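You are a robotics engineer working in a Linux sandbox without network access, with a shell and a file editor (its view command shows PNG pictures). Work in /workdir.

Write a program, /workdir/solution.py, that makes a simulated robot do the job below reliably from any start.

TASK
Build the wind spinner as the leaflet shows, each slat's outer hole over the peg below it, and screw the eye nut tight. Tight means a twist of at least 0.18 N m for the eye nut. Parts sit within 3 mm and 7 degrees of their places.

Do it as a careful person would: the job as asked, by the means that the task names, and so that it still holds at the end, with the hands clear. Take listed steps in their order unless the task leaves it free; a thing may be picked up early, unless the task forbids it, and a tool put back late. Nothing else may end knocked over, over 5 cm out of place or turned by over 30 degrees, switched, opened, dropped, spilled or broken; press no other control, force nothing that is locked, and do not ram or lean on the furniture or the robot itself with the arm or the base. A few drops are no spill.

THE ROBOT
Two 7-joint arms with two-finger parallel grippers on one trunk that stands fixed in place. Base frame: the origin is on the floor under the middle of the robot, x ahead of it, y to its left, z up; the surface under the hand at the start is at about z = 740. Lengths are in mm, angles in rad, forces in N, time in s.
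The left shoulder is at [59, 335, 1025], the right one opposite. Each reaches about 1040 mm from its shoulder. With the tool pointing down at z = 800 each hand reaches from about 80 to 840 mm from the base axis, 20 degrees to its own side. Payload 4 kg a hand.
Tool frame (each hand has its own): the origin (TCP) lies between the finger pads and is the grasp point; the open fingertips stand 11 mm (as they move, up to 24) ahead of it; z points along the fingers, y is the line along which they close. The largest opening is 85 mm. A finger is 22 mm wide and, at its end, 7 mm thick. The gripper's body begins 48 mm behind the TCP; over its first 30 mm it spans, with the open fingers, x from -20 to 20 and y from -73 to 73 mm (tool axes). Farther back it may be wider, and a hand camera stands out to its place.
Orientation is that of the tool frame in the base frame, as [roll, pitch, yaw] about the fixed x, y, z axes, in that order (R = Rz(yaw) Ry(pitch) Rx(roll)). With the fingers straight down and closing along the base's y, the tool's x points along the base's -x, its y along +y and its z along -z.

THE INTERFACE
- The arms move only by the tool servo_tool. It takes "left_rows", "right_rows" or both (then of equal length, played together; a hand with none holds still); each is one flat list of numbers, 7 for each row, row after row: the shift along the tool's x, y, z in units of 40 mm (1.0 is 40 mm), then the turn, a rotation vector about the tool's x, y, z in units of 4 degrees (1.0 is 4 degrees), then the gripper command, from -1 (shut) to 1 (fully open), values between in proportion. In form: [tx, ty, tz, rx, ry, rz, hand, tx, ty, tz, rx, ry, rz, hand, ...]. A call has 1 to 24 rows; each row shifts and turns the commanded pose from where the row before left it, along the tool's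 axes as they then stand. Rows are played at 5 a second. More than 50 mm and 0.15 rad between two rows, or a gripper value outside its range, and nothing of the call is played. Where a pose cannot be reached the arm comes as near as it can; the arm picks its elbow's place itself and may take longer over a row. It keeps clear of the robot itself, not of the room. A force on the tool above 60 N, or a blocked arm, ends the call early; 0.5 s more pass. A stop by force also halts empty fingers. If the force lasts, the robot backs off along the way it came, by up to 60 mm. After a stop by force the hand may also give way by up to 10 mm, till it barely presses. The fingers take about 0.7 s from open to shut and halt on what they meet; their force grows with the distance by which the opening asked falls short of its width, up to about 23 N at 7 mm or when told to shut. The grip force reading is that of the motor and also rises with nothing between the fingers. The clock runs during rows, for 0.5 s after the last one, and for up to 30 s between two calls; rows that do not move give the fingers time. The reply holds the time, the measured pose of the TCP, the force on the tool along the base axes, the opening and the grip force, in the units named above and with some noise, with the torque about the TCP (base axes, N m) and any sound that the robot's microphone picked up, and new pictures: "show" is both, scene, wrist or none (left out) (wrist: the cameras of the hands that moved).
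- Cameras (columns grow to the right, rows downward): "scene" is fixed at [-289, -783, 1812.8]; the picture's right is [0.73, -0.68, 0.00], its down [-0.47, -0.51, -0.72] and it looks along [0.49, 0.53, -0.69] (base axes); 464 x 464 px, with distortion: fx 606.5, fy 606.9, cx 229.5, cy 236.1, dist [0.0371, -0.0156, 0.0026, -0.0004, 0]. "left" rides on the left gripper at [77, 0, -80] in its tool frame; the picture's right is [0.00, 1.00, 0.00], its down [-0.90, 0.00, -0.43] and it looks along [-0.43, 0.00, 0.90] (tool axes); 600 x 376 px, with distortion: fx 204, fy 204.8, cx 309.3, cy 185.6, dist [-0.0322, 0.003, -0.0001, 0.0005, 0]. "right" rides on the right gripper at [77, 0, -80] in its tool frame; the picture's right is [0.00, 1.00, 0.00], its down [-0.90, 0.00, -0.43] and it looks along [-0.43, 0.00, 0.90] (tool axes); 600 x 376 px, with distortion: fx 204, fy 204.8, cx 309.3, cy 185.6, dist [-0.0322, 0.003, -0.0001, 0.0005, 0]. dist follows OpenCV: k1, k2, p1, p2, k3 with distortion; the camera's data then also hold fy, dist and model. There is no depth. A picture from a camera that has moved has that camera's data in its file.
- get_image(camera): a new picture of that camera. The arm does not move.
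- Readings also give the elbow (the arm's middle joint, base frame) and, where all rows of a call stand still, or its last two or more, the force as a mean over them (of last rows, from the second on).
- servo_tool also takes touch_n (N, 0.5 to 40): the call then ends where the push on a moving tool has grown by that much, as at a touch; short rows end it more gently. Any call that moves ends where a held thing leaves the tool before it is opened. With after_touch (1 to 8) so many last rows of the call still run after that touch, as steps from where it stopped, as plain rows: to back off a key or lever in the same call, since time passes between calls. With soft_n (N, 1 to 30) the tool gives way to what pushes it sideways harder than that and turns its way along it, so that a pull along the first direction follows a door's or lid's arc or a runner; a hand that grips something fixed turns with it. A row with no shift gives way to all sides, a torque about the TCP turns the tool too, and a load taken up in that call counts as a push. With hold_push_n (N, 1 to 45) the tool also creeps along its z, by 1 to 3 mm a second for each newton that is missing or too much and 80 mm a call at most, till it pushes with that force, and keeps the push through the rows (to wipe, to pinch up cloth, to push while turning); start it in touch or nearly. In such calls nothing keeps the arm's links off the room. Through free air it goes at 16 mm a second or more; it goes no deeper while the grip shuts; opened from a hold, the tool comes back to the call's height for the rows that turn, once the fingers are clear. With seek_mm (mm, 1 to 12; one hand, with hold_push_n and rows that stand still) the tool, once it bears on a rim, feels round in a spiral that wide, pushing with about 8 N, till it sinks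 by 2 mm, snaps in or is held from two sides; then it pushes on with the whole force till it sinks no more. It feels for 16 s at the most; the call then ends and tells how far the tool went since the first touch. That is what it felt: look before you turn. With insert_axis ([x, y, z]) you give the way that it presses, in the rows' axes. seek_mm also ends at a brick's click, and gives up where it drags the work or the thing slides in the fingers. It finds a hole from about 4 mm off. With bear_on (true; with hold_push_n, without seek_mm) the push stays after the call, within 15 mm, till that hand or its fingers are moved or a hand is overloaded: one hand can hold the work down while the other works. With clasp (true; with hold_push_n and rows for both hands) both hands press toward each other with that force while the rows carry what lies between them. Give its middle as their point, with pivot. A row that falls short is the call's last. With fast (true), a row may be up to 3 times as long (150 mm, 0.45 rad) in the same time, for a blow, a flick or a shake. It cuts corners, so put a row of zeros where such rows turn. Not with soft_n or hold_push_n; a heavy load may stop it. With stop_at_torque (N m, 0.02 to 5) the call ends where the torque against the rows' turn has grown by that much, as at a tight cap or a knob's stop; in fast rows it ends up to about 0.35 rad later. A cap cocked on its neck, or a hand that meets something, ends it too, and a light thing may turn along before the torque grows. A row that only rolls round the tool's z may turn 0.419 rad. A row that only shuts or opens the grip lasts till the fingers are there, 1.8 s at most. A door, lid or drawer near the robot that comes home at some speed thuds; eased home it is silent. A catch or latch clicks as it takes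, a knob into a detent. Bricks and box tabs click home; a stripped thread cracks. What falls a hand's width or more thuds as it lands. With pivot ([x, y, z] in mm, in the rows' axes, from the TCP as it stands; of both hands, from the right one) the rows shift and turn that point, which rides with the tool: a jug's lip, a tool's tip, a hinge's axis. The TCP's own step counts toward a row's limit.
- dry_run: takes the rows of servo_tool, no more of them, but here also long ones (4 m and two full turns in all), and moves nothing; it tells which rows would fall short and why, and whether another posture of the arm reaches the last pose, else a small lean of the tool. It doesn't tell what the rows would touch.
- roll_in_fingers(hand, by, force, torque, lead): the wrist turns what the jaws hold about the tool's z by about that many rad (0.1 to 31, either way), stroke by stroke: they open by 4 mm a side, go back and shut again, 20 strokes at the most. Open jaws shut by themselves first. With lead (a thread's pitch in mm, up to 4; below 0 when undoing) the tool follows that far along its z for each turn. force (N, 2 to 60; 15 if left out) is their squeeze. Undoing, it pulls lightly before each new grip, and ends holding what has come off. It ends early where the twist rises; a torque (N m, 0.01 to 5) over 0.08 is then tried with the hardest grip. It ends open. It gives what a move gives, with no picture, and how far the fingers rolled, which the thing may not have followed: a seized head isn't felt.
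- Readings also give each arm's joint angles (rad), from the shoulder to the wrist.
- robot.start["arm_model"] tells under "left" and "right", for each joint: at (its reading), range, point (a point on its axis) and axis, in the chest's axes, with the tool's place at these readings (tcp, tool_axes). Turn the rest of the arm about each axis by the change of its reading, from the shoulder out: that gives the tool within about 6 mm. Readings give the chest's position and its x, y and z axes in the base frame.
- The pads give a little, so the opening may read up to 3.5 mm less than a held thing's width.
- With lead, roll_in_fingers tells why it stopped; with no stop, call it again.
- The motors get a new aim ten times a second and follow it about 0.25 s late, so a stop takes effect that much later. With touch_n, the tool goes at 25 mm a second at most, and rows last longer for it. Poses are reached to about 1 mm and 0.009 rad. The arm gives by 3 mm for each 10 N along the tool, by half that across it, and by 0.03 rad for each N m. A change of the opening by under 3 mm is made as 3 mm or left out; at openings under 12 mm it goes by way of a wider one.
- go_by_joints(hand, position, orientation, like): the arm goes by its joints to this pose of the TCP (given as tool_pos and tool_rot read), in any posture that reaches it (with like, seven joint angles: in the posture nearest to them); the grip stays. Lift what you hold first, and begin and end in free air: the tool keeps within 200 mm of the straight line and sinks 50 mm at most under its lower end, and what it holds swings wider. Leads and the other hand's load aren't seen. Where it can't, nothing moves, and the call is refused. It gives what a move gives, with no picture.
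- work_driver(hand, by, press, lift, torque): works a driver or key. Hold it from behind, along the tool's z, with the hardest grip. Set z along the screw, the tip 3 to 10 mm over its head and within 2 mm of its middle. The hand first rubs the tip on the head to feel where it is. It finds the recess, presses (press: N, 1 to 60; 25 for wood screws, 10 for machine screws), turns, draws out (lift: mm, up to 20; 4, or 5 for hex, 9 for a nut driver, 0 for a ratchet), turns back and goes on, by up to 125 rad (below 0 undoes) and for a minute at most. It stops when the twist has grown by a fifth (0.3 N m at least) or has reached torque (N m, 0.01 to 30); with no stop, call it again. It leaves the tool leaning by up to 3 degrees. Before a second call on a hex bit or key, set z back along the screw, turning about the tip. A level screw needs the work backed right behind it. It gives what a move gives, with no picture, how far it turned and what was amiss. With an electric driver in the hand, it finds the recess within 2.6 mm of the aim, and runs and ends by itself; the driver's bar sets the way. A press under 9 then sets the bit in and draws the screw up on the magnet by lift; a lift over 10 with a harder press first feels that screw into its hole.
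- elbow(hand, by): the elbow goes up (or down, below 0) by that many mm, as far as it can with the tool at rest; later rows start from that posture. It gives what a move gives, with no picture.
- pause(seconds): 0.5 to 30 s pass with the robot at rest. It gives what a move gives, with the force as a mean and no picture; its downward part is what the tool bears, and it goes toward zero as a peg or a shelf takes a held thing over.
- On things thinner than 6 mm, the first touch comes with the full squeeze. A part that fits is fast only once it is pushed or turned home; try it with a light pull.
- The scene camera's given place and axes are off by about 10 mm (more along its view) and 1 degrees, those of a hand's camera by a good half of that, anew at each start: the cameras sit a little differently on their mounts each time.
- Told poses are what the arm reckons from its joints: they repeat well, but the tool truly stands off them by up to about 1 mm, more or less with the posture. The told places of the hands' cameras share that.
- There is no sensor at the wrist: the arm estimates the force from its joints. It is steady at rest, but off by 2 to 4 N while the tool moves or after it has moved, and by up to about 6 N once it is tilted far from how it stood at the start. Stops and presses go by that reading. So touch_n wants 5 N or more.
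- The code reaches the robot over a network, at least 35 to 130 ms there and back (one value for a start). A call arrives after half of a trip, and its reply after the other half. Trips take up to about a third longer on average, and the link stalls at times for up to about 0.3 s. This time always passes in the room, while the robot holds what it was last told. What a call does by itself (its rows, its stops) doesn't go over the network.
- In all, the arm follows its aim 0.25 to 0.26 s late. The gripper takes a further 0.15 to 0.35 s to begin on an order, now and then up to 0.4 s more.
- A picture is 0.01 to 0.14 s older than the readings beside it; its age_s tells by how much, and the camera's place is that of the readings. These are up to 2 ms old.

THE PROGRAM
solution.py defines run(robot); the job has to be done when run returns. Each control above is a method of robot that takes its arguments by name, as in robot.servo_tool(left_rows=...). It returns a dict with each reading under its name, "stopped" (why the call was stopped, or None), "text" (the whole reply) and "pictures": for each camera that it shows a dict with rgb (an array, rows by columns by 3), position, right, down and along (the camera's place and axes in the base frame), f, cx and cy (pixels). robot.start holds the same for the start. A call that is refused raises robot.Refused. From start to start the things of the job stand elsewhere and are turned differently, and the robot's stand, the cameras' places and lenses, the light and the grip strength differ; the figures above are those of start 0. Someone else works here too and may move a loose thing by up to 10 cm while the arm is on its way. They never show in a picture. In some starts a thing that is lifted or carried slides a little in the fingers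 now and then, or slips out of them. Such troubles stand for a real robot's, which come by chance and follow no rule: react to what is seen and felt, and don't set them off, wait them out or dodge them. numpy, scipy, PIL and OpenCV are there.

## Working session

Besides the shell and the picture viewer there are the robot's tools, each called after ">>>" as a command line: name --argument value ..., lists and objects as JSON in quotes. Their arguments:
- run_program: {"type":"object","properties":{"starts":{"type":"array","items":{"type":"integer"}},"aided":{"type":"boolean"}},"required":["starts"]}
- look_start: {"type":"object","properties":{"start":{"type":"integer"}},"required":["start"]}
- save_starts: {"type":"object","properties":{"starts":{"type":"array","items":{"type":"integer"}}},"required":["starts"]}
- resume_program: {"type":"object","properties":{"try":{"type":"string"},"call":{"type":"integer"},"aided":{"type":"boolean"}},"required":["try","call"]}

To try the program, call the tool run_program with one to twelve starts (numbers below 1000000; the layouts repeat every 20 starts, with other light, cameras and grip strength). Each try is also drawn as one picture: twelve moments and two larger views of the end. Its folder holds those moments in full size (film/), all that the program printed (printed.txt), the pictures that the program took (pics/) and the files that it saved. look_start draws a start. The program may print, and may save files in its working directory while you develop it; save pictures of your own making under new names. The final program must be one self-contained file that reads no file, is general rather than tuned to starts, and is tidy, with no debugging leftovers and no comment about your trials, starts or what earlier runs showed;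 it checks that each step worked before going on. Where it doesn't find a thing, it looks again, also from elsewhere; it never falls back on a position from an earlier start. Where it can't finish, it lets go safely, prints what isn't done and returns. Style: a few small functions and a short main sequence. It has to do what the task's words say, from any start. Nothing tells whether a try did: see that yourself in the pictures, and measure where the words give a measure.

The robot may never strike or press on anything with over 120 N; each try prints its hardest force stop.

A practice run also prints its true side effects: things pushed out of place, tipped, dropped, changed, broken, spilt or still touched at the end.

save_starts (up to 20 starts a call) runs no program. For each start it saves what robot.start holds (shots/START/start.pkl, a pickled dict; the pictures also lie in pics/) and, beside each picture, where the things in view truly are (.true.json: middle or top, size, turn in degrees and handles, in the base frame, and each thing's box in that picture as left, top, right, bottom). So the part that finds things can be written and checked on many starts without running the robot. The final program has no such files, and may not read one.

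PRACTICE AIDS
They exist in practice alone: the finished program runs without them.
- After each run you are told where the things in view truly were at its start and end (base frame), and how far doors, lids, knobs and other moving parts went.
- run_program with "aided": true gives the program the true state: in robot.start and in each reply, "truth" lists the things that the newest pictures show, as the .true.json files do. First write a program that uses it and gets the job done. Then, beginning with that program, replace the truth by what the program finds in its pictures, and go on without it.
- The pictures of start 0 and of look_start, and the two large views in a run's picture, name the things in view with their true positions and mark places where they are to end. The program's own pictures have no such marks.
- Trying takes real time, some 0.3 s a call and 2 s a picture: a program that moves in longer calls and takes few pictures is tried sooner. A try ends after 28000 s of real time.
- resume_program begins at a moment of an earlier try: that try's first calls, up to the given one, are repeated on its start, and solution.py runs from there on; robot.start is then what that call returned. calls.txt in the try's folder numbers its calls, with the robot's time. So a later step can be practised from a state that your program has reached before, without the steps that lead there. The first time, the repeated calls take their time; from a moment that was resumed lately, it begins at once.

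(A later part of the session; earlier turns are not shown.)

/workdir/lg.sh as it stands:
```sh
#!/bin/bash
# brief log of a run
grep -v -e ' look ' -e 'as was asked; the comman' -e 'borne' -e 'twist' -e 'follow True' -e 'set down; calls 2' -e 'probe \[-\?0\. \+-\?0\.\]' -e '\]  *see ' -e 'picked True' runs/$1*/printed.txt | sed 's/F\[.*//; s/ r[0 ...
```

```bash
cd /workdir; ./lg.sh 030_start45 | grep -v '== step' | head -50; echo; ./lg.sh 030_start50 | grep -v '== step'; echo; ./lg.sh 030_start56 | grep -v '== step' | head -20;  grep -c REFUSED runs/030_start56/printed.txt
```

```text
[30 79s] survey 12 of 12 foot [515.21 -79.38 754.14] h89.4 t0.0 ['yellow [559.7  337.85 739.14] h2.2 t0.0', 'nut [431.12 -27.51 770.32] h-33.5 t106.8']
[30 79s]   pick blue [ 485.52 -319.67  754.14] h90.2 t0.0 right lean 30 w28 op44 r9.7
[50 130s]    set down; calls 3 height 0.0 r p[516.6 -94.5 804. ] 
[55 136s]   pick green [ 377.59 -299.75  754.14] h-82.9 t0.0 right lean 30 w28 op34 r8.3
[75 176s]    set down; calls 3 height 0.1 r p[511.7 -67.1 817.4] 
[80 183s]   pick yellow [ 605.68 -329.49  754.14] h-90.0 t0.0 right lean 30 w28 op44 r9.6
Trying again: the hand cannot bring the part to the rod.
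[92 206s]   lay down
[101 222s]   laid yellow [ 485.7  -241.09  754.14] h-90.2 t0.0
[131 308s]    inspect False NOT STACKED
[131 308s] survey 10 of 10 foot [515.1  -79.23 754.14] h89.7 t0.0 ['yellow [559.68 337.76 739.14] h2.2 t0.0', 'nut [431.13 -27.07 769.4 ] h-33.0 t106.4']
[131 308s]   pick nut [431.13 -27.07 769.4 ] h-33.0 t106.4 right lean 75 w23.5 op39.5 r5.7
[142 334s]   hand over
[154 373s]   handed over l p[ 464.5  116.9 1039.2] 
[156 377s]   lay down
[166 394s]   laid nut [484.49 239.58 754.13] h133.8 t0.0
[166 394s]   pick yellow [ 484.85 -240.74  754.14] h-90.0 t0.0 right lean 30 w28 op44 r9.4
[178 429s] REFUSED go_by_joints it found no way there; nothing moved
[187 448s]    on rod; probe [ 0. -0.] r p[505.2 -68.4 954.2] 
[190 456s]    set down; calls 3 height 0.8 r p[505.8 -68.2 832.6] 
[195 462s]   pick orange [ 545.63 -349.54  754.14] h90.1 t0.0 right lean 30 w28 op44 r9.8
[205 480s]   stopped: servo_tool stopped in row 1 (right hand): the held thing left the tool; the commanded pose is now the measured one
Trying again: the orange part does not come up.
[240 575s]    inspect False NOT STACKED
[240 575s] survey 9 of 9 foot [514.06 -79.15 754.14] h89.8 t0.0 ['yellow [559.52 337.71 739.14] h2.2 t0.0']
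[240 575s]   pick orange [ 550.58 -349.98  754.14] h95.2 t0.0 right lean 30 w28 op44 r9.8
[253 601s] REFUSED go_by_joints it found no way there; nothing moved
[254 601s]   stopped: go_by_joints stopped (right hand): the held thing left the tool; the commanded pose is now the measured one
[254 601s]   TEXT ['heard: thud']
Trying again: the part has slipped in the fingers.
[290 699s]    inspect False NOT STACKED
[290 699s] survey 9 of 9 foot [514.12 -79.04 754.14] h89.8 t0.0 ['yellow [559.9  337.83 739.14] h2.3 t0.0']
[290 699s]   pick orange [ 563.09 -282.41  754.14] h150.5 t0.0 right lean 30 w28 op44 r9.4
[307 749s]    on rod; probe [ 0. -0.] r p[528.7 -86.9 952.3] 
[310 756s]    set down; calls 3 height 1.4 r p[528.9 -86.6 843.7] 
[315 762s]   pick red [425.22 138.79 754.14] h-88.4 t0.0 left lean 30 w28 op44 r8.6
[336 808s]    set down; calls 3 height -0.2 l p[501.6 -77.9 855.6] 
[341 815s]   pick red [ 425.61 -339.63  754.14] h90.1 t0.0 right lean 30 w28 op44 r9.8
[362 864s]    set down; calls 3 height 0.3 r p[501.7 -82.8 868.6] 
[367 870s]   pick orange [365.07 189.8  754.14] h90.0 t0.0 left lean 30 w28 op44 r9.2
[379 896s] REFUSED go_by_joints it found no way there; nothing moved
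[391 920s]    set down; calls 3 height -0.1 l p[503.9 -87.9 882.2] 
[396 926s]   pick yellow [559.9  337.83 739.14] h2.3 t0.0 left lean 0 w6 op22 r6.1
[406 943s]   lay down
[416 965s]   laid yellow [404.02 199.26 754.13] h134.9 t0.0
[416 965s]   pick yellow [404.02 199.26 754.13] h134.9 t0.0 left lean 0 w28 op44 r9.5
[434 999s]    set down; calls 3 height 2.3 l p[516.7 -79.6 896.5] 
[439 1005s]   pick green [544.03 202.93 754.14] h69.3 t0.0 left lean 20 w28 op44 r9.4
[450 1028s] REFUSED go_by_joints it found no way there; nothing moved
[462 1054s]    set down; calls 3 height -0.4 l p[519.1 -70.  909.2] 

[62 220s]    inspect False NOT STACKED
[62 220s] survey 12 of 12 foot [396.1   34.96 753.61] h-151.5 t0.0 ['red [468.44 472.59 754.17] h-27.3 t14.6', 'blue [612.27 464.64 738.61] h94.6 t0.0', 'nut [490.36 -30.
[62 220s]   pick blue [ 441.57 -209.    753.61] h-75.8 t0.0 left lean 30 w28 op44 r8.5
[83 287s]    set down; calls 3 height 0.9 l p[408.9  40.9 803.6] 
[88 293s]   pick green [ 300.63 -281.99  753.61] h-106.4 t0.0 right lean 30 w28 op44 r9.3
Trying again: the part has moved too far in the fingers.
[105 330s]   lay down
[117 359s]   laid green [ 435.67 -209.13  753.61] h90.5 t0.0
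[147 445s]    inspect False NOT STACKED
[178 578s]    inspect False NOT STACKED
[178 578s] survey 11 of 11 foot [395.6   35.66 753.61] h-151.3 t0.0 ['red [468.45 472.63 754.06] h-27.3 t14.5', 'blue [612.29 464.59 738.61] h94.5 t0.0', 'nut [490.94 -30
[178 578s]   pick green [ 435.43 -209.5   753.61] h90.6 t0.0 right lean 30 w28 op44 r9.2
[191 604s] REFUSED go_by_joints it found no way there; nothing moved
[203 633s]    set down; calls 3 height -0.1 r p[388.1  24.6 816.4] 
[208 640s]   pick yellow [ 555.8  -178.98  753.61] h-89.9 t0.0 right lean 30 w28 op44 r9.1
[230 687s]    set down; calls 3 height 1.3 r p[392.5  21.1 830.1] 
[235 693s]   pick orange [ 495.65 -198.99  753.61] h90.0 t0.0 right lean 30 w28 op44 r9.3
[255 728s]    set down; calls 3 height 0.4 r p[396.9  20.9 842.9] 
[260 734s]   pick red [ 375.65 -189.05  753.61] h90.0 t0.0 right lean 30 w28 op44 r9.3
[271 750s] REFUSED go_by_joints it found no way there; nothing moved
[283 774s]    set down; calls 3 height 0.5 r p[392.4  47.8 855.9] 
[288 780s]   pick red [468.45 472.63 754.06] h-27.3 t14.5 left lean 30 w28 op44 r10.0
[309 826s]    set down; calls 3 height 0.5 l p[388.7  44.5 869.8] 
[314 832s]   pick nut [490.94 -30.98 767.98] h120.5 t107.9 left lean 90 w23.5 op39.5 r5.8
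[323 850s]   hand over
[333 874s]   handed over r p[ 462.2 -119.9 1041.2] 
[335 879s]   lay down
[344 903s]   laid nut [ 433.7  -209.47  753.61] h-132.4 t0.0
[344 903s]   pick orange [314.65 341.11 753.61] h90.1 t0.0 left lean 30 w28 op44 r9.7
[365 952s]    set down; calls 3 height 1.2 l p[386.5  40.3 882.4] 
[370 958s]   pick yellow [375.03 321.3  753.61] h90.1 t0.0 left lean 0 w28 op44 r10.0
[392 1011s]    set down; calls 3 height 0.3 l p[395.   34.4 892.2] 
[397 1017s]   pick green [550.29 351.24 753.61] h59.7 t0.0 left lean 0 w28 op44 r10.0
[418 1056s]    on rod; probe [-1.4  0. ] l p[398.3  34.9 950. ] 
[421 1061s]    set down; calls 3 height -0.6 l p[398.6  35.  904.9] 
[426 1066s]   pick blue [612.29 464.59 738.61] h94.5 t0.0 left lean 0 w80 op85 r8.6
[436 1083s]   lay down
[444 1102s]   laid blue [434.85 232.53 753.61] h-135.3 t0.0
[444 1102s]   pick blue [434.85 232.53 753.61] h-135.3 t0.0 left lean 0 w28 op44 r9.8
[462 1131s]    set down; calls 3 height -0.2 l p[398.7  34.7 918. ] 
[467 1137s]   pick bead [555.44 271.11 753.61] h0.1 t0.0 left lean 0 w30 op46 r9.9
[489 1178s]    on rod; probe [1.4 0. ] l p[397.3  34.3 950.5] 
[492 1182s]    set down; calls 3 height -0.1 l p[397.   33.9 931.4] 
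[496 1187s]    inspect False NOT STACKED
Trying again: the part is not on the rod.
[529 1268s] survey 1 of 1 foot [395.08  37.34 753.61] h-151.9 t0.0 []
[529 1268s]   pick nut [ 433.27 -209.53  753.61] h-134.8 t0.0 right lean 0 w6.4 op22.4 r9.8
[556 1318s]    inspect True NOT STACKED
[653 1556s]   stopped: servo_tool stopped in row 20 (left hand): the torque grew by the amount asked; the commanded pose is now the measured one
The wind spinner is built and its eye nut is tight.

[62 234s]    inspect False NOT STACKED
[62 234s] survey 12 of 12 foot [474.92 130.94 753.09] h-136.7 t0.0 ['yellow [632.64 498.34 759.81] h146.4 t144.9', 'blue [652.41 406.53 752.25] h1.1 t18.3', 'nut [550.36 
[62 234s]   pick blue [ 484.79 -169.24  753.09] h89.7 t0.0 right lean 30 w28 op44 r8.8
[82 290s]    set down; calls 3 height 0.7 r p[464.7 120.6 803.1] 
[88 296s]   pick green [640.69 325.47 753.09] h175.4 t0.0 left lean 30 w28 op44 r9.5
[109 348s]    set down; calls 3 height 0.7 l p[481.7 143.7 816.1] 
[114 354s]   pick yellow [ 605.1  -179.18  753.09] h-90.0 t0.0 right lean 30 w28 op44 r8.9
[135 405s]    set down; calls 3 height 1.1 r p[474.2 116.5 830.3] 
[140 412s]   pick orange [364.11 341.18 753.09] h90.1 t0.0 left lean 30 w28 op44 r10.0
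[161 462s]    set down; calls 3 height 1.3 l p[473.1 143.7 842.7] 
[166 469s]   pick nut [550.36  34.26 768.16] h-53.3 t106.1 left lean 130 w23.5 op39.5 r5.1
[175 485s]   hand over
[185 505s]   handed over r p[ 463.6 -134.7 1045. ] 
[187 512s]   lay down
[206 562s]   put aside
Trying again: the nut part could not be laid down as planned.
[243 664s]    inspect False NOT STACKED
[274 798s]    inspect False NOT STACKED
[274 798s] survey 8 of 8 foot [474.21 134.26 753.09] h-137.2 t0.0 ['yellow [632.36 498.17 760.15] h146.5 t144.9', 'blue [652.34 406.37 752.66] h0.9 t18.2']
[274 798s]   pick red [503.48 339.26 753.09] h71.3 t0.0 left lean 20 w28 op44 r9.9
0
```

```bash
cd /workdir; ls; wc -l src/*.py; cat mk.sh; cat ed.py; cat lg.sh
```

```text
col.py
dbg.py
dev.py
ed.py
exp2.py
exp3.py
exp4.py
exp5.py
exp_common.py
geo.py
geo2.py
hd.py
leaf.py
lg.sh
lib0.py
mk.sh
mont.py
mont2.py
my
par.sh
pics
rp.py
runs
shots
solution.py
src
start0
surv
t1.py
t10.py
t11.py
t12.py
t13.py
t14.py
t15.py
t16.py
t2.py
t3.py
t4.py
t5.py
t6.py
t7.py
t8.py
t9.py
tab.py
vis0.py
x_nonut.py
x_res.py
  160 src/a_geom.py
  217 src/b_parts.py
  177 src/c_vision.py
  215 src/d_hand.py
  200 src/e_find.py
  175 src/f_bench.py
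  122 src/g_plan.py
  240 src/h_act.py
   75 src/i_main.py
 1581 total
#!/bin/bash
cat src/[a-y]_*.py dbg.py "$@" > solution.py && python -c "import ast;ast.parse(open('solution.py').read())" && wc -l solution.py
def sub(f,a,b):
    f=f if '/' in f or f.endswith('.py') else __import__('glob').glob(f'/workdir/src/{f}_*.py')[0]
    s=open(f).read(); assert s.count(a)==1,(f,s.count(a),a); open(f,'w').write(s.replace(a,b))
#!/bin/bash
# brief log of a run
grep -v -e ' look ' -e 'as was asked; the comman' -e 'borne' -e 'twist' -e 'follow True' -e 'set down; calls 2' -e 'probe \[-\?0\. \+-\?0\.\]' -e '\]  *see ' -e 'picked True' runs/$1*/printed.txt | sed 's/F\[.*//; s/ r[0-9]*\]/]/' | cut -c1-${2:-170}
```

```bash
cd /workdir; cat src/a_geom.py src/b_parts.py src/d_hand.py
```

```text
"""Builds the wind spinner: ten slats and a bead threaded on the rod, then the eye nut screwed tight.

Lengths are in mm, angles in degrees, poses are 4 x 4 matrices in the base frame.
"""
import collections
import contextlib
import functools
import itertools

import cv2
import numpy as np
from scipy.spatial.transform import Rotation

inv, norm = np.linalg.inv, np.linalg.norm


# ---------------------------------------------------------------- geometry

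def pose(place=(0, 0, 0), axes=np.eye(3)):
    T = np.eye(4)
    T[:3, :3], T[:3, 3] = axes, place
    return T


def shift(x=0, y=0, z=0):
    return pose((x, y, z))


def raised(T, height):
    return shift(z=height) @ T


def rotation(vector):
    return cv2.Rodrigues(np.array(vector, float))[0]


def turn(axes, *angles):
    """Turns about the moving axes, one after the other."""
    turns = [rotation(np.eye(3)['xyz'.index(axis)] * np.radians(angle)) for axis, angle in zip(axes, angles)]
    return pose(axes=functools.reduce(np.matmul, turns))


def apply(T, points):
    return np.asarray(points, float) @ T[:3, :3].T + T[:3, 3]


def unit(v):
    return v / (norm(v, axis=-1, keepdims=True) + 1e-12)


def wrap(angle):
    return (angle + 180) % 360 - 180


def heading(v):
    return np.degrees(np.arctan2(v[1], v[0]))


def tilt(T):
    return np.degrees(np.arccos(np.clip(T[2, 2], -1, 1)))


def level(T):
    """The same place and heading, standing upright."""
    return pose(T[:3, 3]) @ turn('z', heading(T[:, 0]))


def offset(A, B):
    """Shift and rotation vector (rad) that take pose A to pose B, along the base axes."""
    return np.r_[B[:3, 3] - A[:3, 3], Rotation.from_matrix(B[:3, :3] @ A[:3, :3].T).as_rotvec()]


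def moved(T, step):
    return pose(T[:3, 3] + step[:3], rotation(step[3:]) @ T[:3, :3])


def between(A, B, count):
    return [moved(A, step) for step in np.linspace(0, offset(A, B), count)]


def tool(yaw=0, lean=0):
    """Fingers down. At yaw 0 the hand's camera looks toward +x; lean swings the fingertips that way."""
    return turn('zy', yaw, 180 - lean)


def pointing_down(T):
    return moved(T, np.r_[0, 0, 0, Rotation.align_vectors([0, 0, -1], T[:3, 2])[0].as_rotvec()])


def grid(xs, ys, zs):
    return np.stack(np.meshgrid(xs, ys, zs, indexing='ij'), -1).reshape(-1, 3)


def box(low, high, T=np.eye(4)):
    """A solid box as (pose of its middle, half sizes)."""
    low, high = np.array(low, float), np.array(high, float)
    return T @ pose((low + high) / 2), (high - low) / 2


def disc_boxes(radius, height, T):
    corner = np.array([0.98, 0.39, 0]) * radius
    return [box(-corner, corner + [0, 0, height], T @ turn('z', angle)) for angle in (0, 45, 90, 135)]


def grown(boxes, margin):
    return [(T, half + margin) for T, half in boxes]


def clearance(boxes, others):
    """The least gap between two sets of boxes along a separating axis, up to 40; not above zero where they overlap."""
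    (A, a), (B, b) = (map(np.array, zip(*group)) for group in (boxes, others))
    u, v, apart = A[:, :3, :3].swapaxes(1, 2), B[:, :3, :3].swapaxes(1, 2), B[:, :3, 3] - A[:, None, :3, 3]
    i, j = np.nonzero((abs(apart) - a[:, None] @ abs(u) - (b[:, None] @ abs(v))[:, 0]).max(2) < 40)
    u, v = u[i], v[j]
    axes = np.hstack([u, v, unit(np.cross(u[:, :, None], v[:, None])).reshape(-1, 9, 3)]).swapaxes(1, 2)
    gaps = abs(apart[i, j, None] @ axes) - a[i, None] @ abs(u @ axes) - b[j, None] @ abs(v @ axes)
    return gaps.max((1, 2)).min(initial=40)


def hidden(points, eye, boxes):
    """Which of the points lie behind one of the boxes as seen from the eye."""
    blocked = np.zeros(len(points), bool)
    for T, half in boxes:
        start, ray = (eye - T[:3, 3]) @ T[:3, :3], T[:3, :3].T @ (points - eye).T + 1e-9
        a, b = (-half - start)[:, None] / ray, (half - start)[:, None] / ray
        enter, leave = np.minimum(a, b).max(0), np.maximum(a, b).min(0)
        blocked |= (enter < leave) & (enter < 0.985) & (leave > 0)
    return blocked


def tip_reach(opening):
    """How far the fingertips stand ahead of the TCP."""
    return np.sqrt(57.15 ** 2 - (opening / 2 - 5) ** 2) - 32.1


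@functools.cache
def finger_boxes(opening):
    tip, w = tip_reach(opening), opening / 2
    steps = [(11, w, w + 7.2, tip - 7, tip), (11, w, w + 14.5, tip - 39, tip - 7),
             (17, w - 4, w + 34, tip - 55, tip - 39), (20, 12, max(62, w + 37), -90, tip - 55)]
    return [box((-x, min(s * a, s * b), z0), (x, max(s * a, s * b), z1))
            for x, a, b, z0, z1 in steps for s in (1, -1)]


PALM = box((-23, -43, -90), (23, 43, -46))
HAND_BODY = [PALM, box((-43, -43, -140), (43, 43, -82)),
             box((-50, -50, -360), (50, 50, -137)), box((-56, -18, -118), (-30, 18, -79)),
             box((58, -19, -120), (102, 19, -77)), box((30, -51, -170), (88, 51, -134))]


def hand_boxes(T, opening):
    return [(T @ middle, half) for middle, half in finger_boxes(opening) + HAND_BODY]


Grasp = collections.namedtuple('Grasp', 'pose width')       # the tool's pose in the part's frame


def pinch(T, width, lean=0):
    """A grasp along the y of T with the fingertips down to its origin."""
    return Grasp(T @ shift(z=11 * abs(np.sin(np.radians(lean)))) @ tool(0, lean) @ shift(z=-tip_reach(width)), width)


# ---------------------------------------------------------------- the parts' shapes

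ORDER = ['blue', 'green', 'yellow', 'orange', 'red', 'red', 'orange', 'yellow', 'green', 'blue', 'bead']
LENGTH = {'blue': 80, 'green': 105, 'yellow': 130, 'orange': 155, 'red': 180}
WIDTH, THICK = 28, 13               # of every slat
ARM, PEG_TURN, PEG_HIGH = 24, 200, 8    # outer hole and peg lie this far from the rod, and this far apart
FOOT_HIGH, ROD_HIGH, BEAD_HIGH = 22, 179, 18
RING_HIGH, RING_RADIUS, RING_TUBE, PITCH = 27.5, 13.3, 3.2, 1      # of the eye nut
TABLE_Z, BOARD_SIZE = 740, (800, 320, 15)

# hue and its tolerance, range of saturation, range of brightness; the grey board counts as neutral and 1
COLOURS = {'red': (2, 9, 0.42, 2, 0.15, 9), 'orange': (21, 8, 0.57, 2, 0.15, 9), 'yellow': (48, 9, 0.48, 2, 0.15, 9),
           'green': (132, 35, 0.25, 2, 0.15, 9), 'blue': (218, 18, 0.33, 2, 0.15, 9),
           'nut': (43, 10, 0.46, 2, 0.15, 9), 'glint': (52, 13, 0.12, 2, 1.9, 9),
           'bead': (32, 9, 0.22, 0.6, 0.4, 9), 'peg': (32, 14, 0.2, 0.58, 0.5, 9),
           'board': (0, 200, -1, 0.2, 0.6, 1.5), 'foot': (0, 200, -1, 0.28, -1, 0.78)}


def edge_line(a, b, out, outline, spacing=4):
    """Samples of an edge, one per row: place, direction, outward side, whether it is outline."""
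    a, b = np.array(a, float), np.array(b, float)
    count = int(np.clip(norm(b - a) / spacing, 3, 30))
    samples = np.full((count, 10), [*a, *unit(b - a), *out, outline])
    samples[:, :3] += np.arange(1, count + 1)[:, None] / (count + 1) * (b - a)
    return samples


def edge_arc(middle, radius, count, outline=False, start=0.0, span=2 * np.pi):
    a = start + (np.arange(count) + 0.5) / count * span
    out = np.c_[np.cos(a), np.sin(a), 0 * a]
    return np.c_[middle + radius * out, -np.sin(a), np.cos(a), 0 * a, out, np.full(count, outline)]


def box_edges(eye, low, high):
    """The edges that show. The far edge of a side seen at a grazing angle counts as outline only."""
    bounds, found = np.array([low, high], float), []
    for i, j, si, sj in itertools.product(range(3), range(3), (0, 1), (0, 1)):
        if i < j:
            ends = bounds.copy()
            ends[:, i], ends[:, j] = bounds[si, i], bounds[sj, j]
            out = np.zeros(3)
            out[i], out[j] = 2 * si - 1, 2 * sj - 1
            facing = (out * unit(eye - ends.mean(0)))[[i, j]]
            if facing.max() > 0:
                outline = facing.min() <= 0
                edge = edge_line(*ends, out, outline)
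                narrow = facing[np.argmin((bounds[1] - bounds[0])[[j, i]])]
                found.append(np.c_[edge, np.full(len(edge), not (0 < narrow < 0.3 and outline))])
    return np.vstack(found)


def cylinder_edges(eye, radius, low, high, count):
    near = np.arctan2(eye[1], eye[0])
    half = np.arccos(min(radius / norm(eye[:2]), 1))
    found = []
    for a in (near - half, near + half):
        out = np.array([np.cos(a), np.sin(a), 0])
        found.append(edge_line(radius * out + [0, 0, low], radius * out + [0, 0, high], out, True, 2.5))
    for z, face_shows, way in ((low, eye[2] < low, -1), (high, eye[2] > high, 1)):
        found.append(edge_arc([0, 0, z], radius, count, not face_shows, near - half, 2 * half))
        if face_shows:
            found.append(edge_arc([0, 0, z], radius, count, True, near + half, 2 * np.pi - 2 * half))
        else:
            found[-1][:, 6:9] = [0, 0, way]
    return np.vstack(found)


def sharp(*edges):
    """Marks edge samples as fit for exact measuring."""
    edges = np.vstack(edges)
    return np.c_[edges, np.ones(len(edges))]


class Part:
    """A thing of known shape. The origin is the middle of its underside."""
    low = high = None
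    length = 30

    def __init__(self, name, T):
        self.name, self.T = name, T
        self.views = []     # that show it where it lies

    def boxes(self):
        return [box(self.low, self.high, self.T)]

    def at(self, T):
        return type(self)(self.name, T)

    def edges(self, eye):
        return box_edges(eye, self.low, self.high)


class Board(Part):
    """The grey work board. Its origin is the middle of its top."""
    low, high = np.multiply(BOARD_SIZE, (-0.5, -0.5, -1)), np.multiply(BOARD_SIZE, (0.5, 0.5, 0))


class Slat(Part):
    """Its x points from the middle hole to the outer hole."""
    peg = apply(turn('z', PEG_TURN), [ARM, 0, THICK])

    def __init__(self, name, T):
        super().__init__(name, T)
        self.length = LENGTH[name]
        self.low, self.high = (-self.length / 2, -WIDTH / 2, 0), (self.length / 2, WIDTH / 2, THICK)

    def boxes(self):
        return super().boxes() + [box(self.peg - [3, 3, 0], self.peg + [3, 3, PEG_HIGH], self.T)]

    def proper_grasps(self):
        """By the sides at the middle hole, leaning so that the rod passes the hand."""
        return [pinch(turn('z', end) @ shift(-2, 0, 1.5), WIDTH, lean) for end in (0, 180) for lean in (30, 20, 0)]

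    def other_grasps(self):
        """By the sides or faces anywhere along it, by the peg, or by the ends."""
        places = [along for along in (0, 20, -20, 45, -45, 70, -70) if abs(along) < self.length / 2 - 15]
        ways = [(0, -4, 0), (0, -4, 30), (0, -4, -30), (0, -1, 0), (0, 1, 0), (0, 3, 0), (12, -1, 0), (-12, -1, 0)]
        middle, grasps = shift(z=THICK / 2), []
        for side, end, along, (roll, z, lean) in itertools.product(range(0, 360, 90), (0, 180), places, ways):
            T = middle @ turn('xz', side + roll, end) @ shift(along, 0, z)
            grasps.append(pinch(T, THICK if side % 180 else WIDTH, lean))
        for yaw, z in itertools.product(range(0, 360, 90), (1.5, 3)):
            grasps.append(pinch(pose(self.peg + [0, 0, z]) @ turn('z', yaw), 6))
        for roll, yaw in itertools.product(range(0, 360, 20), (90, -90)) if self.length < 85 else ():
            grasps.append(pinch(middle @ turn('xz', roll, yaw) @ shift(z=-4), self.length))
        return grasps

    def edges(self, eye):
        z = THICK - 0.5 if eye[2] > THICK / 2 else 0.5
        holes = [edge_arc([x, 0, z], 3.35, 10) for x in (0, ARM)]
        edges = box_edges(eye, self.low, self.high)
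        return np.vstack([edges, sharp(*holes)]) if abs(unit(eye)[2]) > 0.25 else edges


class Foot(Part):
    """The rod's foot. Its x points to the peg."""

    def boxes(self):
        return disc_boxes(40, FOOT_HIGH - 2, self.T)

    def edges(self, eye):
        return sharp(cylinder_edges(eye, 40, 0, 18, 24), edge_arc([ARM, 0, FOOT_HIGH + PEG_HIGH - 1], 2.7, 10))


class Rod(Part):
    """The rod by itself, with the foot's origin."""
    low, high = (-3, -3, 0), (3, 3, ROD_HIGH)

    def edges(self, eye):
        edges = cylinder_edges(eye, 3, ROD_HIGH - 75, ROD_HIGH - 2, 1)
        return sharp(edges[edges[:, 5] > 0.5])


class Bead(Part):
    def boxes(self):
        return disc_boxes(15, BEAD_HIGH, self.T)

    def proper_grasps(self):
        return [pinch(turn('z', yaw) @ shift(z=2.5), 30) for yaw in range(0, 360, 45)]

    def other_grasps(self):
        ways = [(turn('zy', yaw, side) @ shift(z=-6), lean) for yaw in range(0, 360, 30)
                for side, lean in ((0, 0), (0, 30), (0, -30), (90, 0), (-90, 0))]
        return [pinch(shift(z=BEAD_HIGH / 2) @ T, 30, lean) for T, lean in ways]

    def edges(self, eye):
        side = cylinder_edges(eye, 14.9, 4, 14, 14)
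        top = edge_arc([0, 0, BEAD_HIGH], 11, 28, True)
        rim = side[(side[:, 9] > 0) & ((side[:, 2] < 13.9) | (abs(unit(eye)[2]) > 0.75))]
        far = top[(top[:, :2] @ unit(eye[:2]) < -5) & (abs(unit(eye)[2]) < 0.65)]
        return sharp(rim, far, edge_arc([0, 0, BEAD_HIGH - 1 if eye[2] > 9 else 1], 3.3, 12))


class Nut(Part):
    """Its z is the thread's axis, toward the ring; the ring lies in the x-z plane."""

    def boxes(self):
        ring = [box((-16, -3, 18), (16, 3, 44), self.T), box((-11, -3, 13), (11, 3, 18), self.T)]
        return disc_boxes(11.8, 13, self.T) + ring

    def proper_grasps(self):
        return [pinch(turn('z', yaw) @ shift(z=16), 2 * RING_TUBE) for yaw in (0, 180)]

    def other_grasps(self):
        """By the ring's faces from above, or by the body from the side."""
        grasps = [pinch(turn('z', yaw) @ shift(z=23), 2 * RING_TUBE, lean) for yaw in (0, 180) for lean in (0, 25, -25)]
        for side, yaw, (slant, z) in itertools.product((90, -90), (0, 180), ((75, 1.5), (90, 3), (110, 1), (130, -3))):
            grasps.append(pinch(shift(z=z) @ turn('zyz', side, slant, yaw) @ shift(z=-8), 23.5))
        return grasps

    @staticmethod
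    def contains(points):
        x, y, z = np.moveaxis(points, -1, 0)
        body = (np.hypot(x, y) < 11.5) & (z > 0) & (z < 13)
        return body | (np.hypot(np.hypot(x, z - RING_HIGH) - RING_RADIUS, y) < RING_TUBE)

    def edges(self, eye):
        a = np.linspace(-0.8, np.pi + 0.8, 22)
        middle = np.c_[RING_RADIUS * np.cos(a), 0 * a, RING_HIGH + RING_RADIUS * np.sin(a)]
        along = np.c_[-np.sin(a), 0 * a, np.cos(a)]
        out = unit(np.cross(along, eye - middle))
        ring = [np.c_[middle + s * RING_TUBE * out, along, s * out, np.ones(len(a))] for s in (1, -1)]
        edges = np.vstack([cylinder_edges(eye, 11.8, 0, 13, 12), *ring])
        edges = edges[edges[:, 9] > 0]
        beside = edges[:, :3] + edges[:, 6:9]
        sight = beside[:, None] + np.arange(-30, 31, 2.0)[:, None] * unit(beside - eye)[:, None]
        return sharp(edges[~self.contains(sight).any(1)])


def boxes_of(parts):
    return [solid for part in parts for solid in part.boxes()]


def new_part(name, T):
    return {'bead': Bead, 'nut': Nut}.get(name, Slat)(name, T)


# ---------------------------------------------------------------- arms and hands

class Mishap(Exception):
    """A step did not work out. It is worth another try after a fresh look."""


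class Halt(Exception):
    """The job cannot go on."""


class Arm:
    """The arm's geometry, to choose postures with a high elbow and room in every joint."""
    SWIVELS = np.array([0, 20, -20, 40, -40, 55, -55])      # of the elbow, from its highest place
    MARGINS = np.array([0.3, 0.1, 0.3, 0.08, 0.3, 0.12, 0.3])

    def __init__(self, start, name):
        model = start['arm_model'][name]
        self.at, self.range, self.axis = (np.array(model[key]) for key in ('at', 'range', 'axis'))
        self.range[3, 0] += 0.3     # keeps the elbow bent
        self.point = np.array(model['point']) + start['chest position']
        self.tool = pose(np.add(model['tcp'], start['chest position']), np.transpose(model['tool_axes']))
        chain = np.vstack([self.point[1::2], self.tool[:3, 3]])
        self.links = norm(np.diff(chain, axis=0), axis=1)
        self.shoulder = np.r_[self.point[0, :2], chain[0, 2]]
        self.sense = np.sign(self.axis[2] @ (chain[1] - chain[0]))
        self.zero = self.at - self.twists(*self.axis[1:], self.tool[:3, 0])

    def twists(self, *axes):
        """The angle about each joint's axis from the axis before it to the one after it."""
        axes = unit(np.stack(np.broadcast_arrays([1, 0, 0], self.axis[0], *axes), -2))
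        before, own, after = axes[..., :-2, :], axes[..., 1:-1, :], axes[..., 2:, :]
        return np.arctan2((np.cross(before, after) * own).sum(-1), (before * after).sum(-1))

    def place(self, joints):
        T = np.eye(4)
        for point, axis, angle in zip(self.point, self.axis, joints - self.at):
            T = T @ pose(point, rotation(axis * angle)) @ pose(-point)
        return T @ self.tool

    def posture(self, *poses):
        """The first pose's joint angles in the posture that suits all poses best, and the room that it leaves.

        The room is 1 where it is ample, 0 at the joints' margins, and -1 at their limits or out of reach.
        """
        (upper, fore, hand), T = self.links, np.array(poses)
        span = T[:, :3, 3] - hand * T[:, :3, 2] - self.shoulder
        far = norm(span, axis=1, keepdims=True)
        way, ahead = span / far, (upper ** 2 - fore ** 2 + far ** 2) / (2 * far)
        if abs(ahead).max() >= upper:
            return None, -1
        above, swivel = unit([0, 0, 1] - way[:, 2:] * way), np.radians(self.SWIVELS)[:, None, None]
        aside = np.cos(swivel) * above + np.sin(swivel) * np.cross(way, above)
        elbow = ahead * way + np.sqrt(upper ** 2 - ahead ** 2) * aside
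        u, f, t = unit(elbow), unit(span - elbow), T[:, :3, 2]
        first = np.cross([0, 0, 1], u) * np.sign((u * way)[..., :2].sum(-1, keepdims=True))
        s = self.sense
        joints = self.zero + self.twists(first, s * u, np.cross(u, f), s * f, np.cross(f, t), s * t, T[:, :3, 0])
        joints = (joints + np.pi) % (2 * np.pi) - np.pi
        room = np.minimum(joints - self.range[:, 0], self.range[:, 1] - joints) / self.MARGINS - 1
        room = room.min((1, 2)).clip(max=1)
        choice = np.argmax(room - abs(self.SWIVELS) / 100)
        return joints[choice, 0], room[choice]

    def room(self, *poses):
        return self.posture(*poses)[1]

    def winding(self, joints):
        """How far the wrist stands turned from the middle of its range, the way that tightens a nut."""
        return np.degrees(self.sense * joints[6])


class Hand:
    """One arm with its gripper and camera."""

    def __init__(self, robot, name):
        self.robot, self.name, self.arm = robot, name, Arm(robot.start, name)
        self.side = 1 if name == 'left' else -1
        self.reading = robot.start
        self.aim = self.pose            # the commanded pose, from which the next rows count
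        self.gap = 85                   # the commanded opening
        self.mount = np.eye(4)          # where the camera truly sits, seen from where it is told to sit
        self.grey = np.array([95., 95, 95])     # how the board looks to the camera
        self.ground = grid(range(300, 580, 8), range(-330, 330, 8), TABLE_Z + 15)      # points on the board
        self.load = None                # the part in the fingers
        self.grip = self.width = None   # its pose in the tool frame, and its width between the fingers
        self.way_back = []              # to where it was picked up

    def read(self, what):
        return np.array(self.reading[f'{self.name}_{what}'])

    @property
    def pose(self):
        return pose(self.read('tool_pos'), Rotation.from_euler('xyz', self.read('tool_rot')).as_matrix())

    def boxes(self, T):
        """The hand and what it holds, with the tool at the pose."""
        return hand_boxes(T, float(self.read('opening'))) + (self.load.at(T @ self.grip).boxes() if self.load else [])

    def rows(self, path, stride=45, swing=8):
        """Rows that lead from the commanded pose through the poses of the path."""
        rows, last = [], self.aim
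        for goal in path:
            step = offset(last, goal)
            count = int(np.ceil(max(norm(step[:3]) / stride, np.degrees(norm(step[3:])) / swing, 1e-3)))
            for _ in range(count):
                local = step.reshape(2, 3) @ last[:3, :3] / count
                rows.append([*local[0] / 40, *np.degrees(local[1]) / 4, self.gap / 42.5 - 1])
                last = moved(last, step / count)
        return rows

    def play(self, rows, show='none', **options):
        for first in range(0, len(rows), 24):
            flat = [float(x) for row in rows[first:first + 24] for x in row]
            self.reading = self.robot.servo_tool(**{f'{self.name}_rows': flat}, **options,
                                                 show=show if first + 24 >= len(rows) else 'none')
            if self.reading['stopped']:
                return False
        return True

    def go(self, *path, stride=45, swing=8, **options):
        """Moves along straight lines. Tells whether the hand arrived."""
        return self.arrive(path[-1], self.play(self.rows(path, stride, swing), **options))

    def arrive(self, goal, ran):
        miss = offset(self.pose, goal)
        self.aim = goal if ran and norm(miss[:3]) < 8 else self.pose
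        return ran and norm(miss[:3]) < 4 and norm(miss[3:]) < 0.03

    def fly(self, goal, obstacles, then=()):
        """Goes by the joints, as high as the obstacles need, into a posture that suits the poses that follow."""
        for height in min(self.aim[2, 3], goal[2, 3]) + np.arange(0, 300, 25):
            first, last = (raised(T, max(height - T[2, 3], 0)) for T in (self.aim, goal))
            joints = self.arm.posture(last, goal, *then)[0]
            if joints is None:
                break
            way = [self.arm.place(q) for q in np.linspace(self.read('joint angles'), joints, 14)]
            way = [raised(T, up) for T, up in zip(way, np.linspace(first[2, 3] - self.aim[2, 3], 0, 14))]
            if clearance([solid for T in way for solid in self.boxes(T)], obstacles) > 20:
                if first[2, 3] > self.aim[2, 3] + 1:
                    self.go(first)
                legs = np.linspace(self.read('joint angles'), joints, 4)[1:3]
                if (self.swing_to(last, joints)
                        or all(self.swing_to(self.arm.place(q), q) for q in legs) and self.swing_to(last, joints)):
                    return height <= goal[2, 3] or self.go(goal)
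        return False

    def swing_to(self, T, joints):
        angles = Rotation.from_matrix(T[:3, :3]).as_euler('xyz')
        try:
            self.reading = self.robot.go_by_joints(hand=self.name, position=T[:3, 3].tolist(),
                                                   orientation=angles.tolist(), like=joints.tolist())
        except self.robot.Refused:
            return False
        return self.arrive(T, not self.reading['stopped'])

    def must_go(self, *path):
        """Moves through free air, and makes up for what the last touch has shifted the commanded pose."""
        self.go(*path)
        if not self.reading['stopped'] and 1.5 < norm(offset(self.pose, path[-1])[:3]) < 8:
            self.aim = self.pose
            self.go(path[-1])
        miss = offset(self.pose, path[-1])
        if norm(miss[:3]) > 4 or norm(miss[3:]) > 0.03:
            raise Mishap(f'the {self.name} hand was stopped on its way')

    def feel(self, goal, force, stride=3):
        """Moves on till the hand meets something, then eases off. Tells how far from the goal it got stuck."""
        self.go(goal, stride=stride, touch_n=force)
        short = norm(offset(self.pose, goal)[:3])
        if norm(offset(self.pose, self.aim)[:3]) > 1.5:
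            self.go(self.pose)
        return short

    def set_gap(self, gap):
        self.gap = min(gap, 85)
        self.go(self.aim)
        return float(self.read('opening'))

    def take(self, part, grasp):
        """Feels its way over the part and grips it."""
        at = part.T @ grasp.pose
        self.must_go(at @ shift(z=-30))
        if self.feel(at, 9, stride=5) > 5:
            raise Mishap(f'the fingers do not get round the {part.name} part')
        self.grab(part, grasp)

    def grab(self, part, grasp):
        if not -4.5 < self.set_gap(0) - grasp.width < 3.5:
            self.release(grasp.width + 10)
            raise Mishap(f'the fingers did not close on the {part.name} part')
        self.load, self.grip, self.width = part, inv(self.pose) @ part.T, grasp.width
        self.grip[1, 3] = inv(grasp.pose)[1, 3]

    def release(self, gap):
        self.load, self.way_back = None, []
        self.set_gap(gap)

    def holds(self):
        if self.load and self.read('opening') < self.width - 5:
            self.load = None
        return bool(self.load)

    def look(self):
        """Takes a picture, and from it measures how the load sits in the fingers."""
        self.go(self.aim, show='wrist')
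        view = View(self.reading['pictures'][self.name], self)
        if self.load:
            held = find_held(self.load.at(view.tool @ self.grip), view)
            if not (held and self.holds()):
                raise Mishap('the part has slipped in the fingers')
            self.grip = inv(view.tool) @ held.T
            view.cover += grown(held.boxes(), 1)
        return view
```

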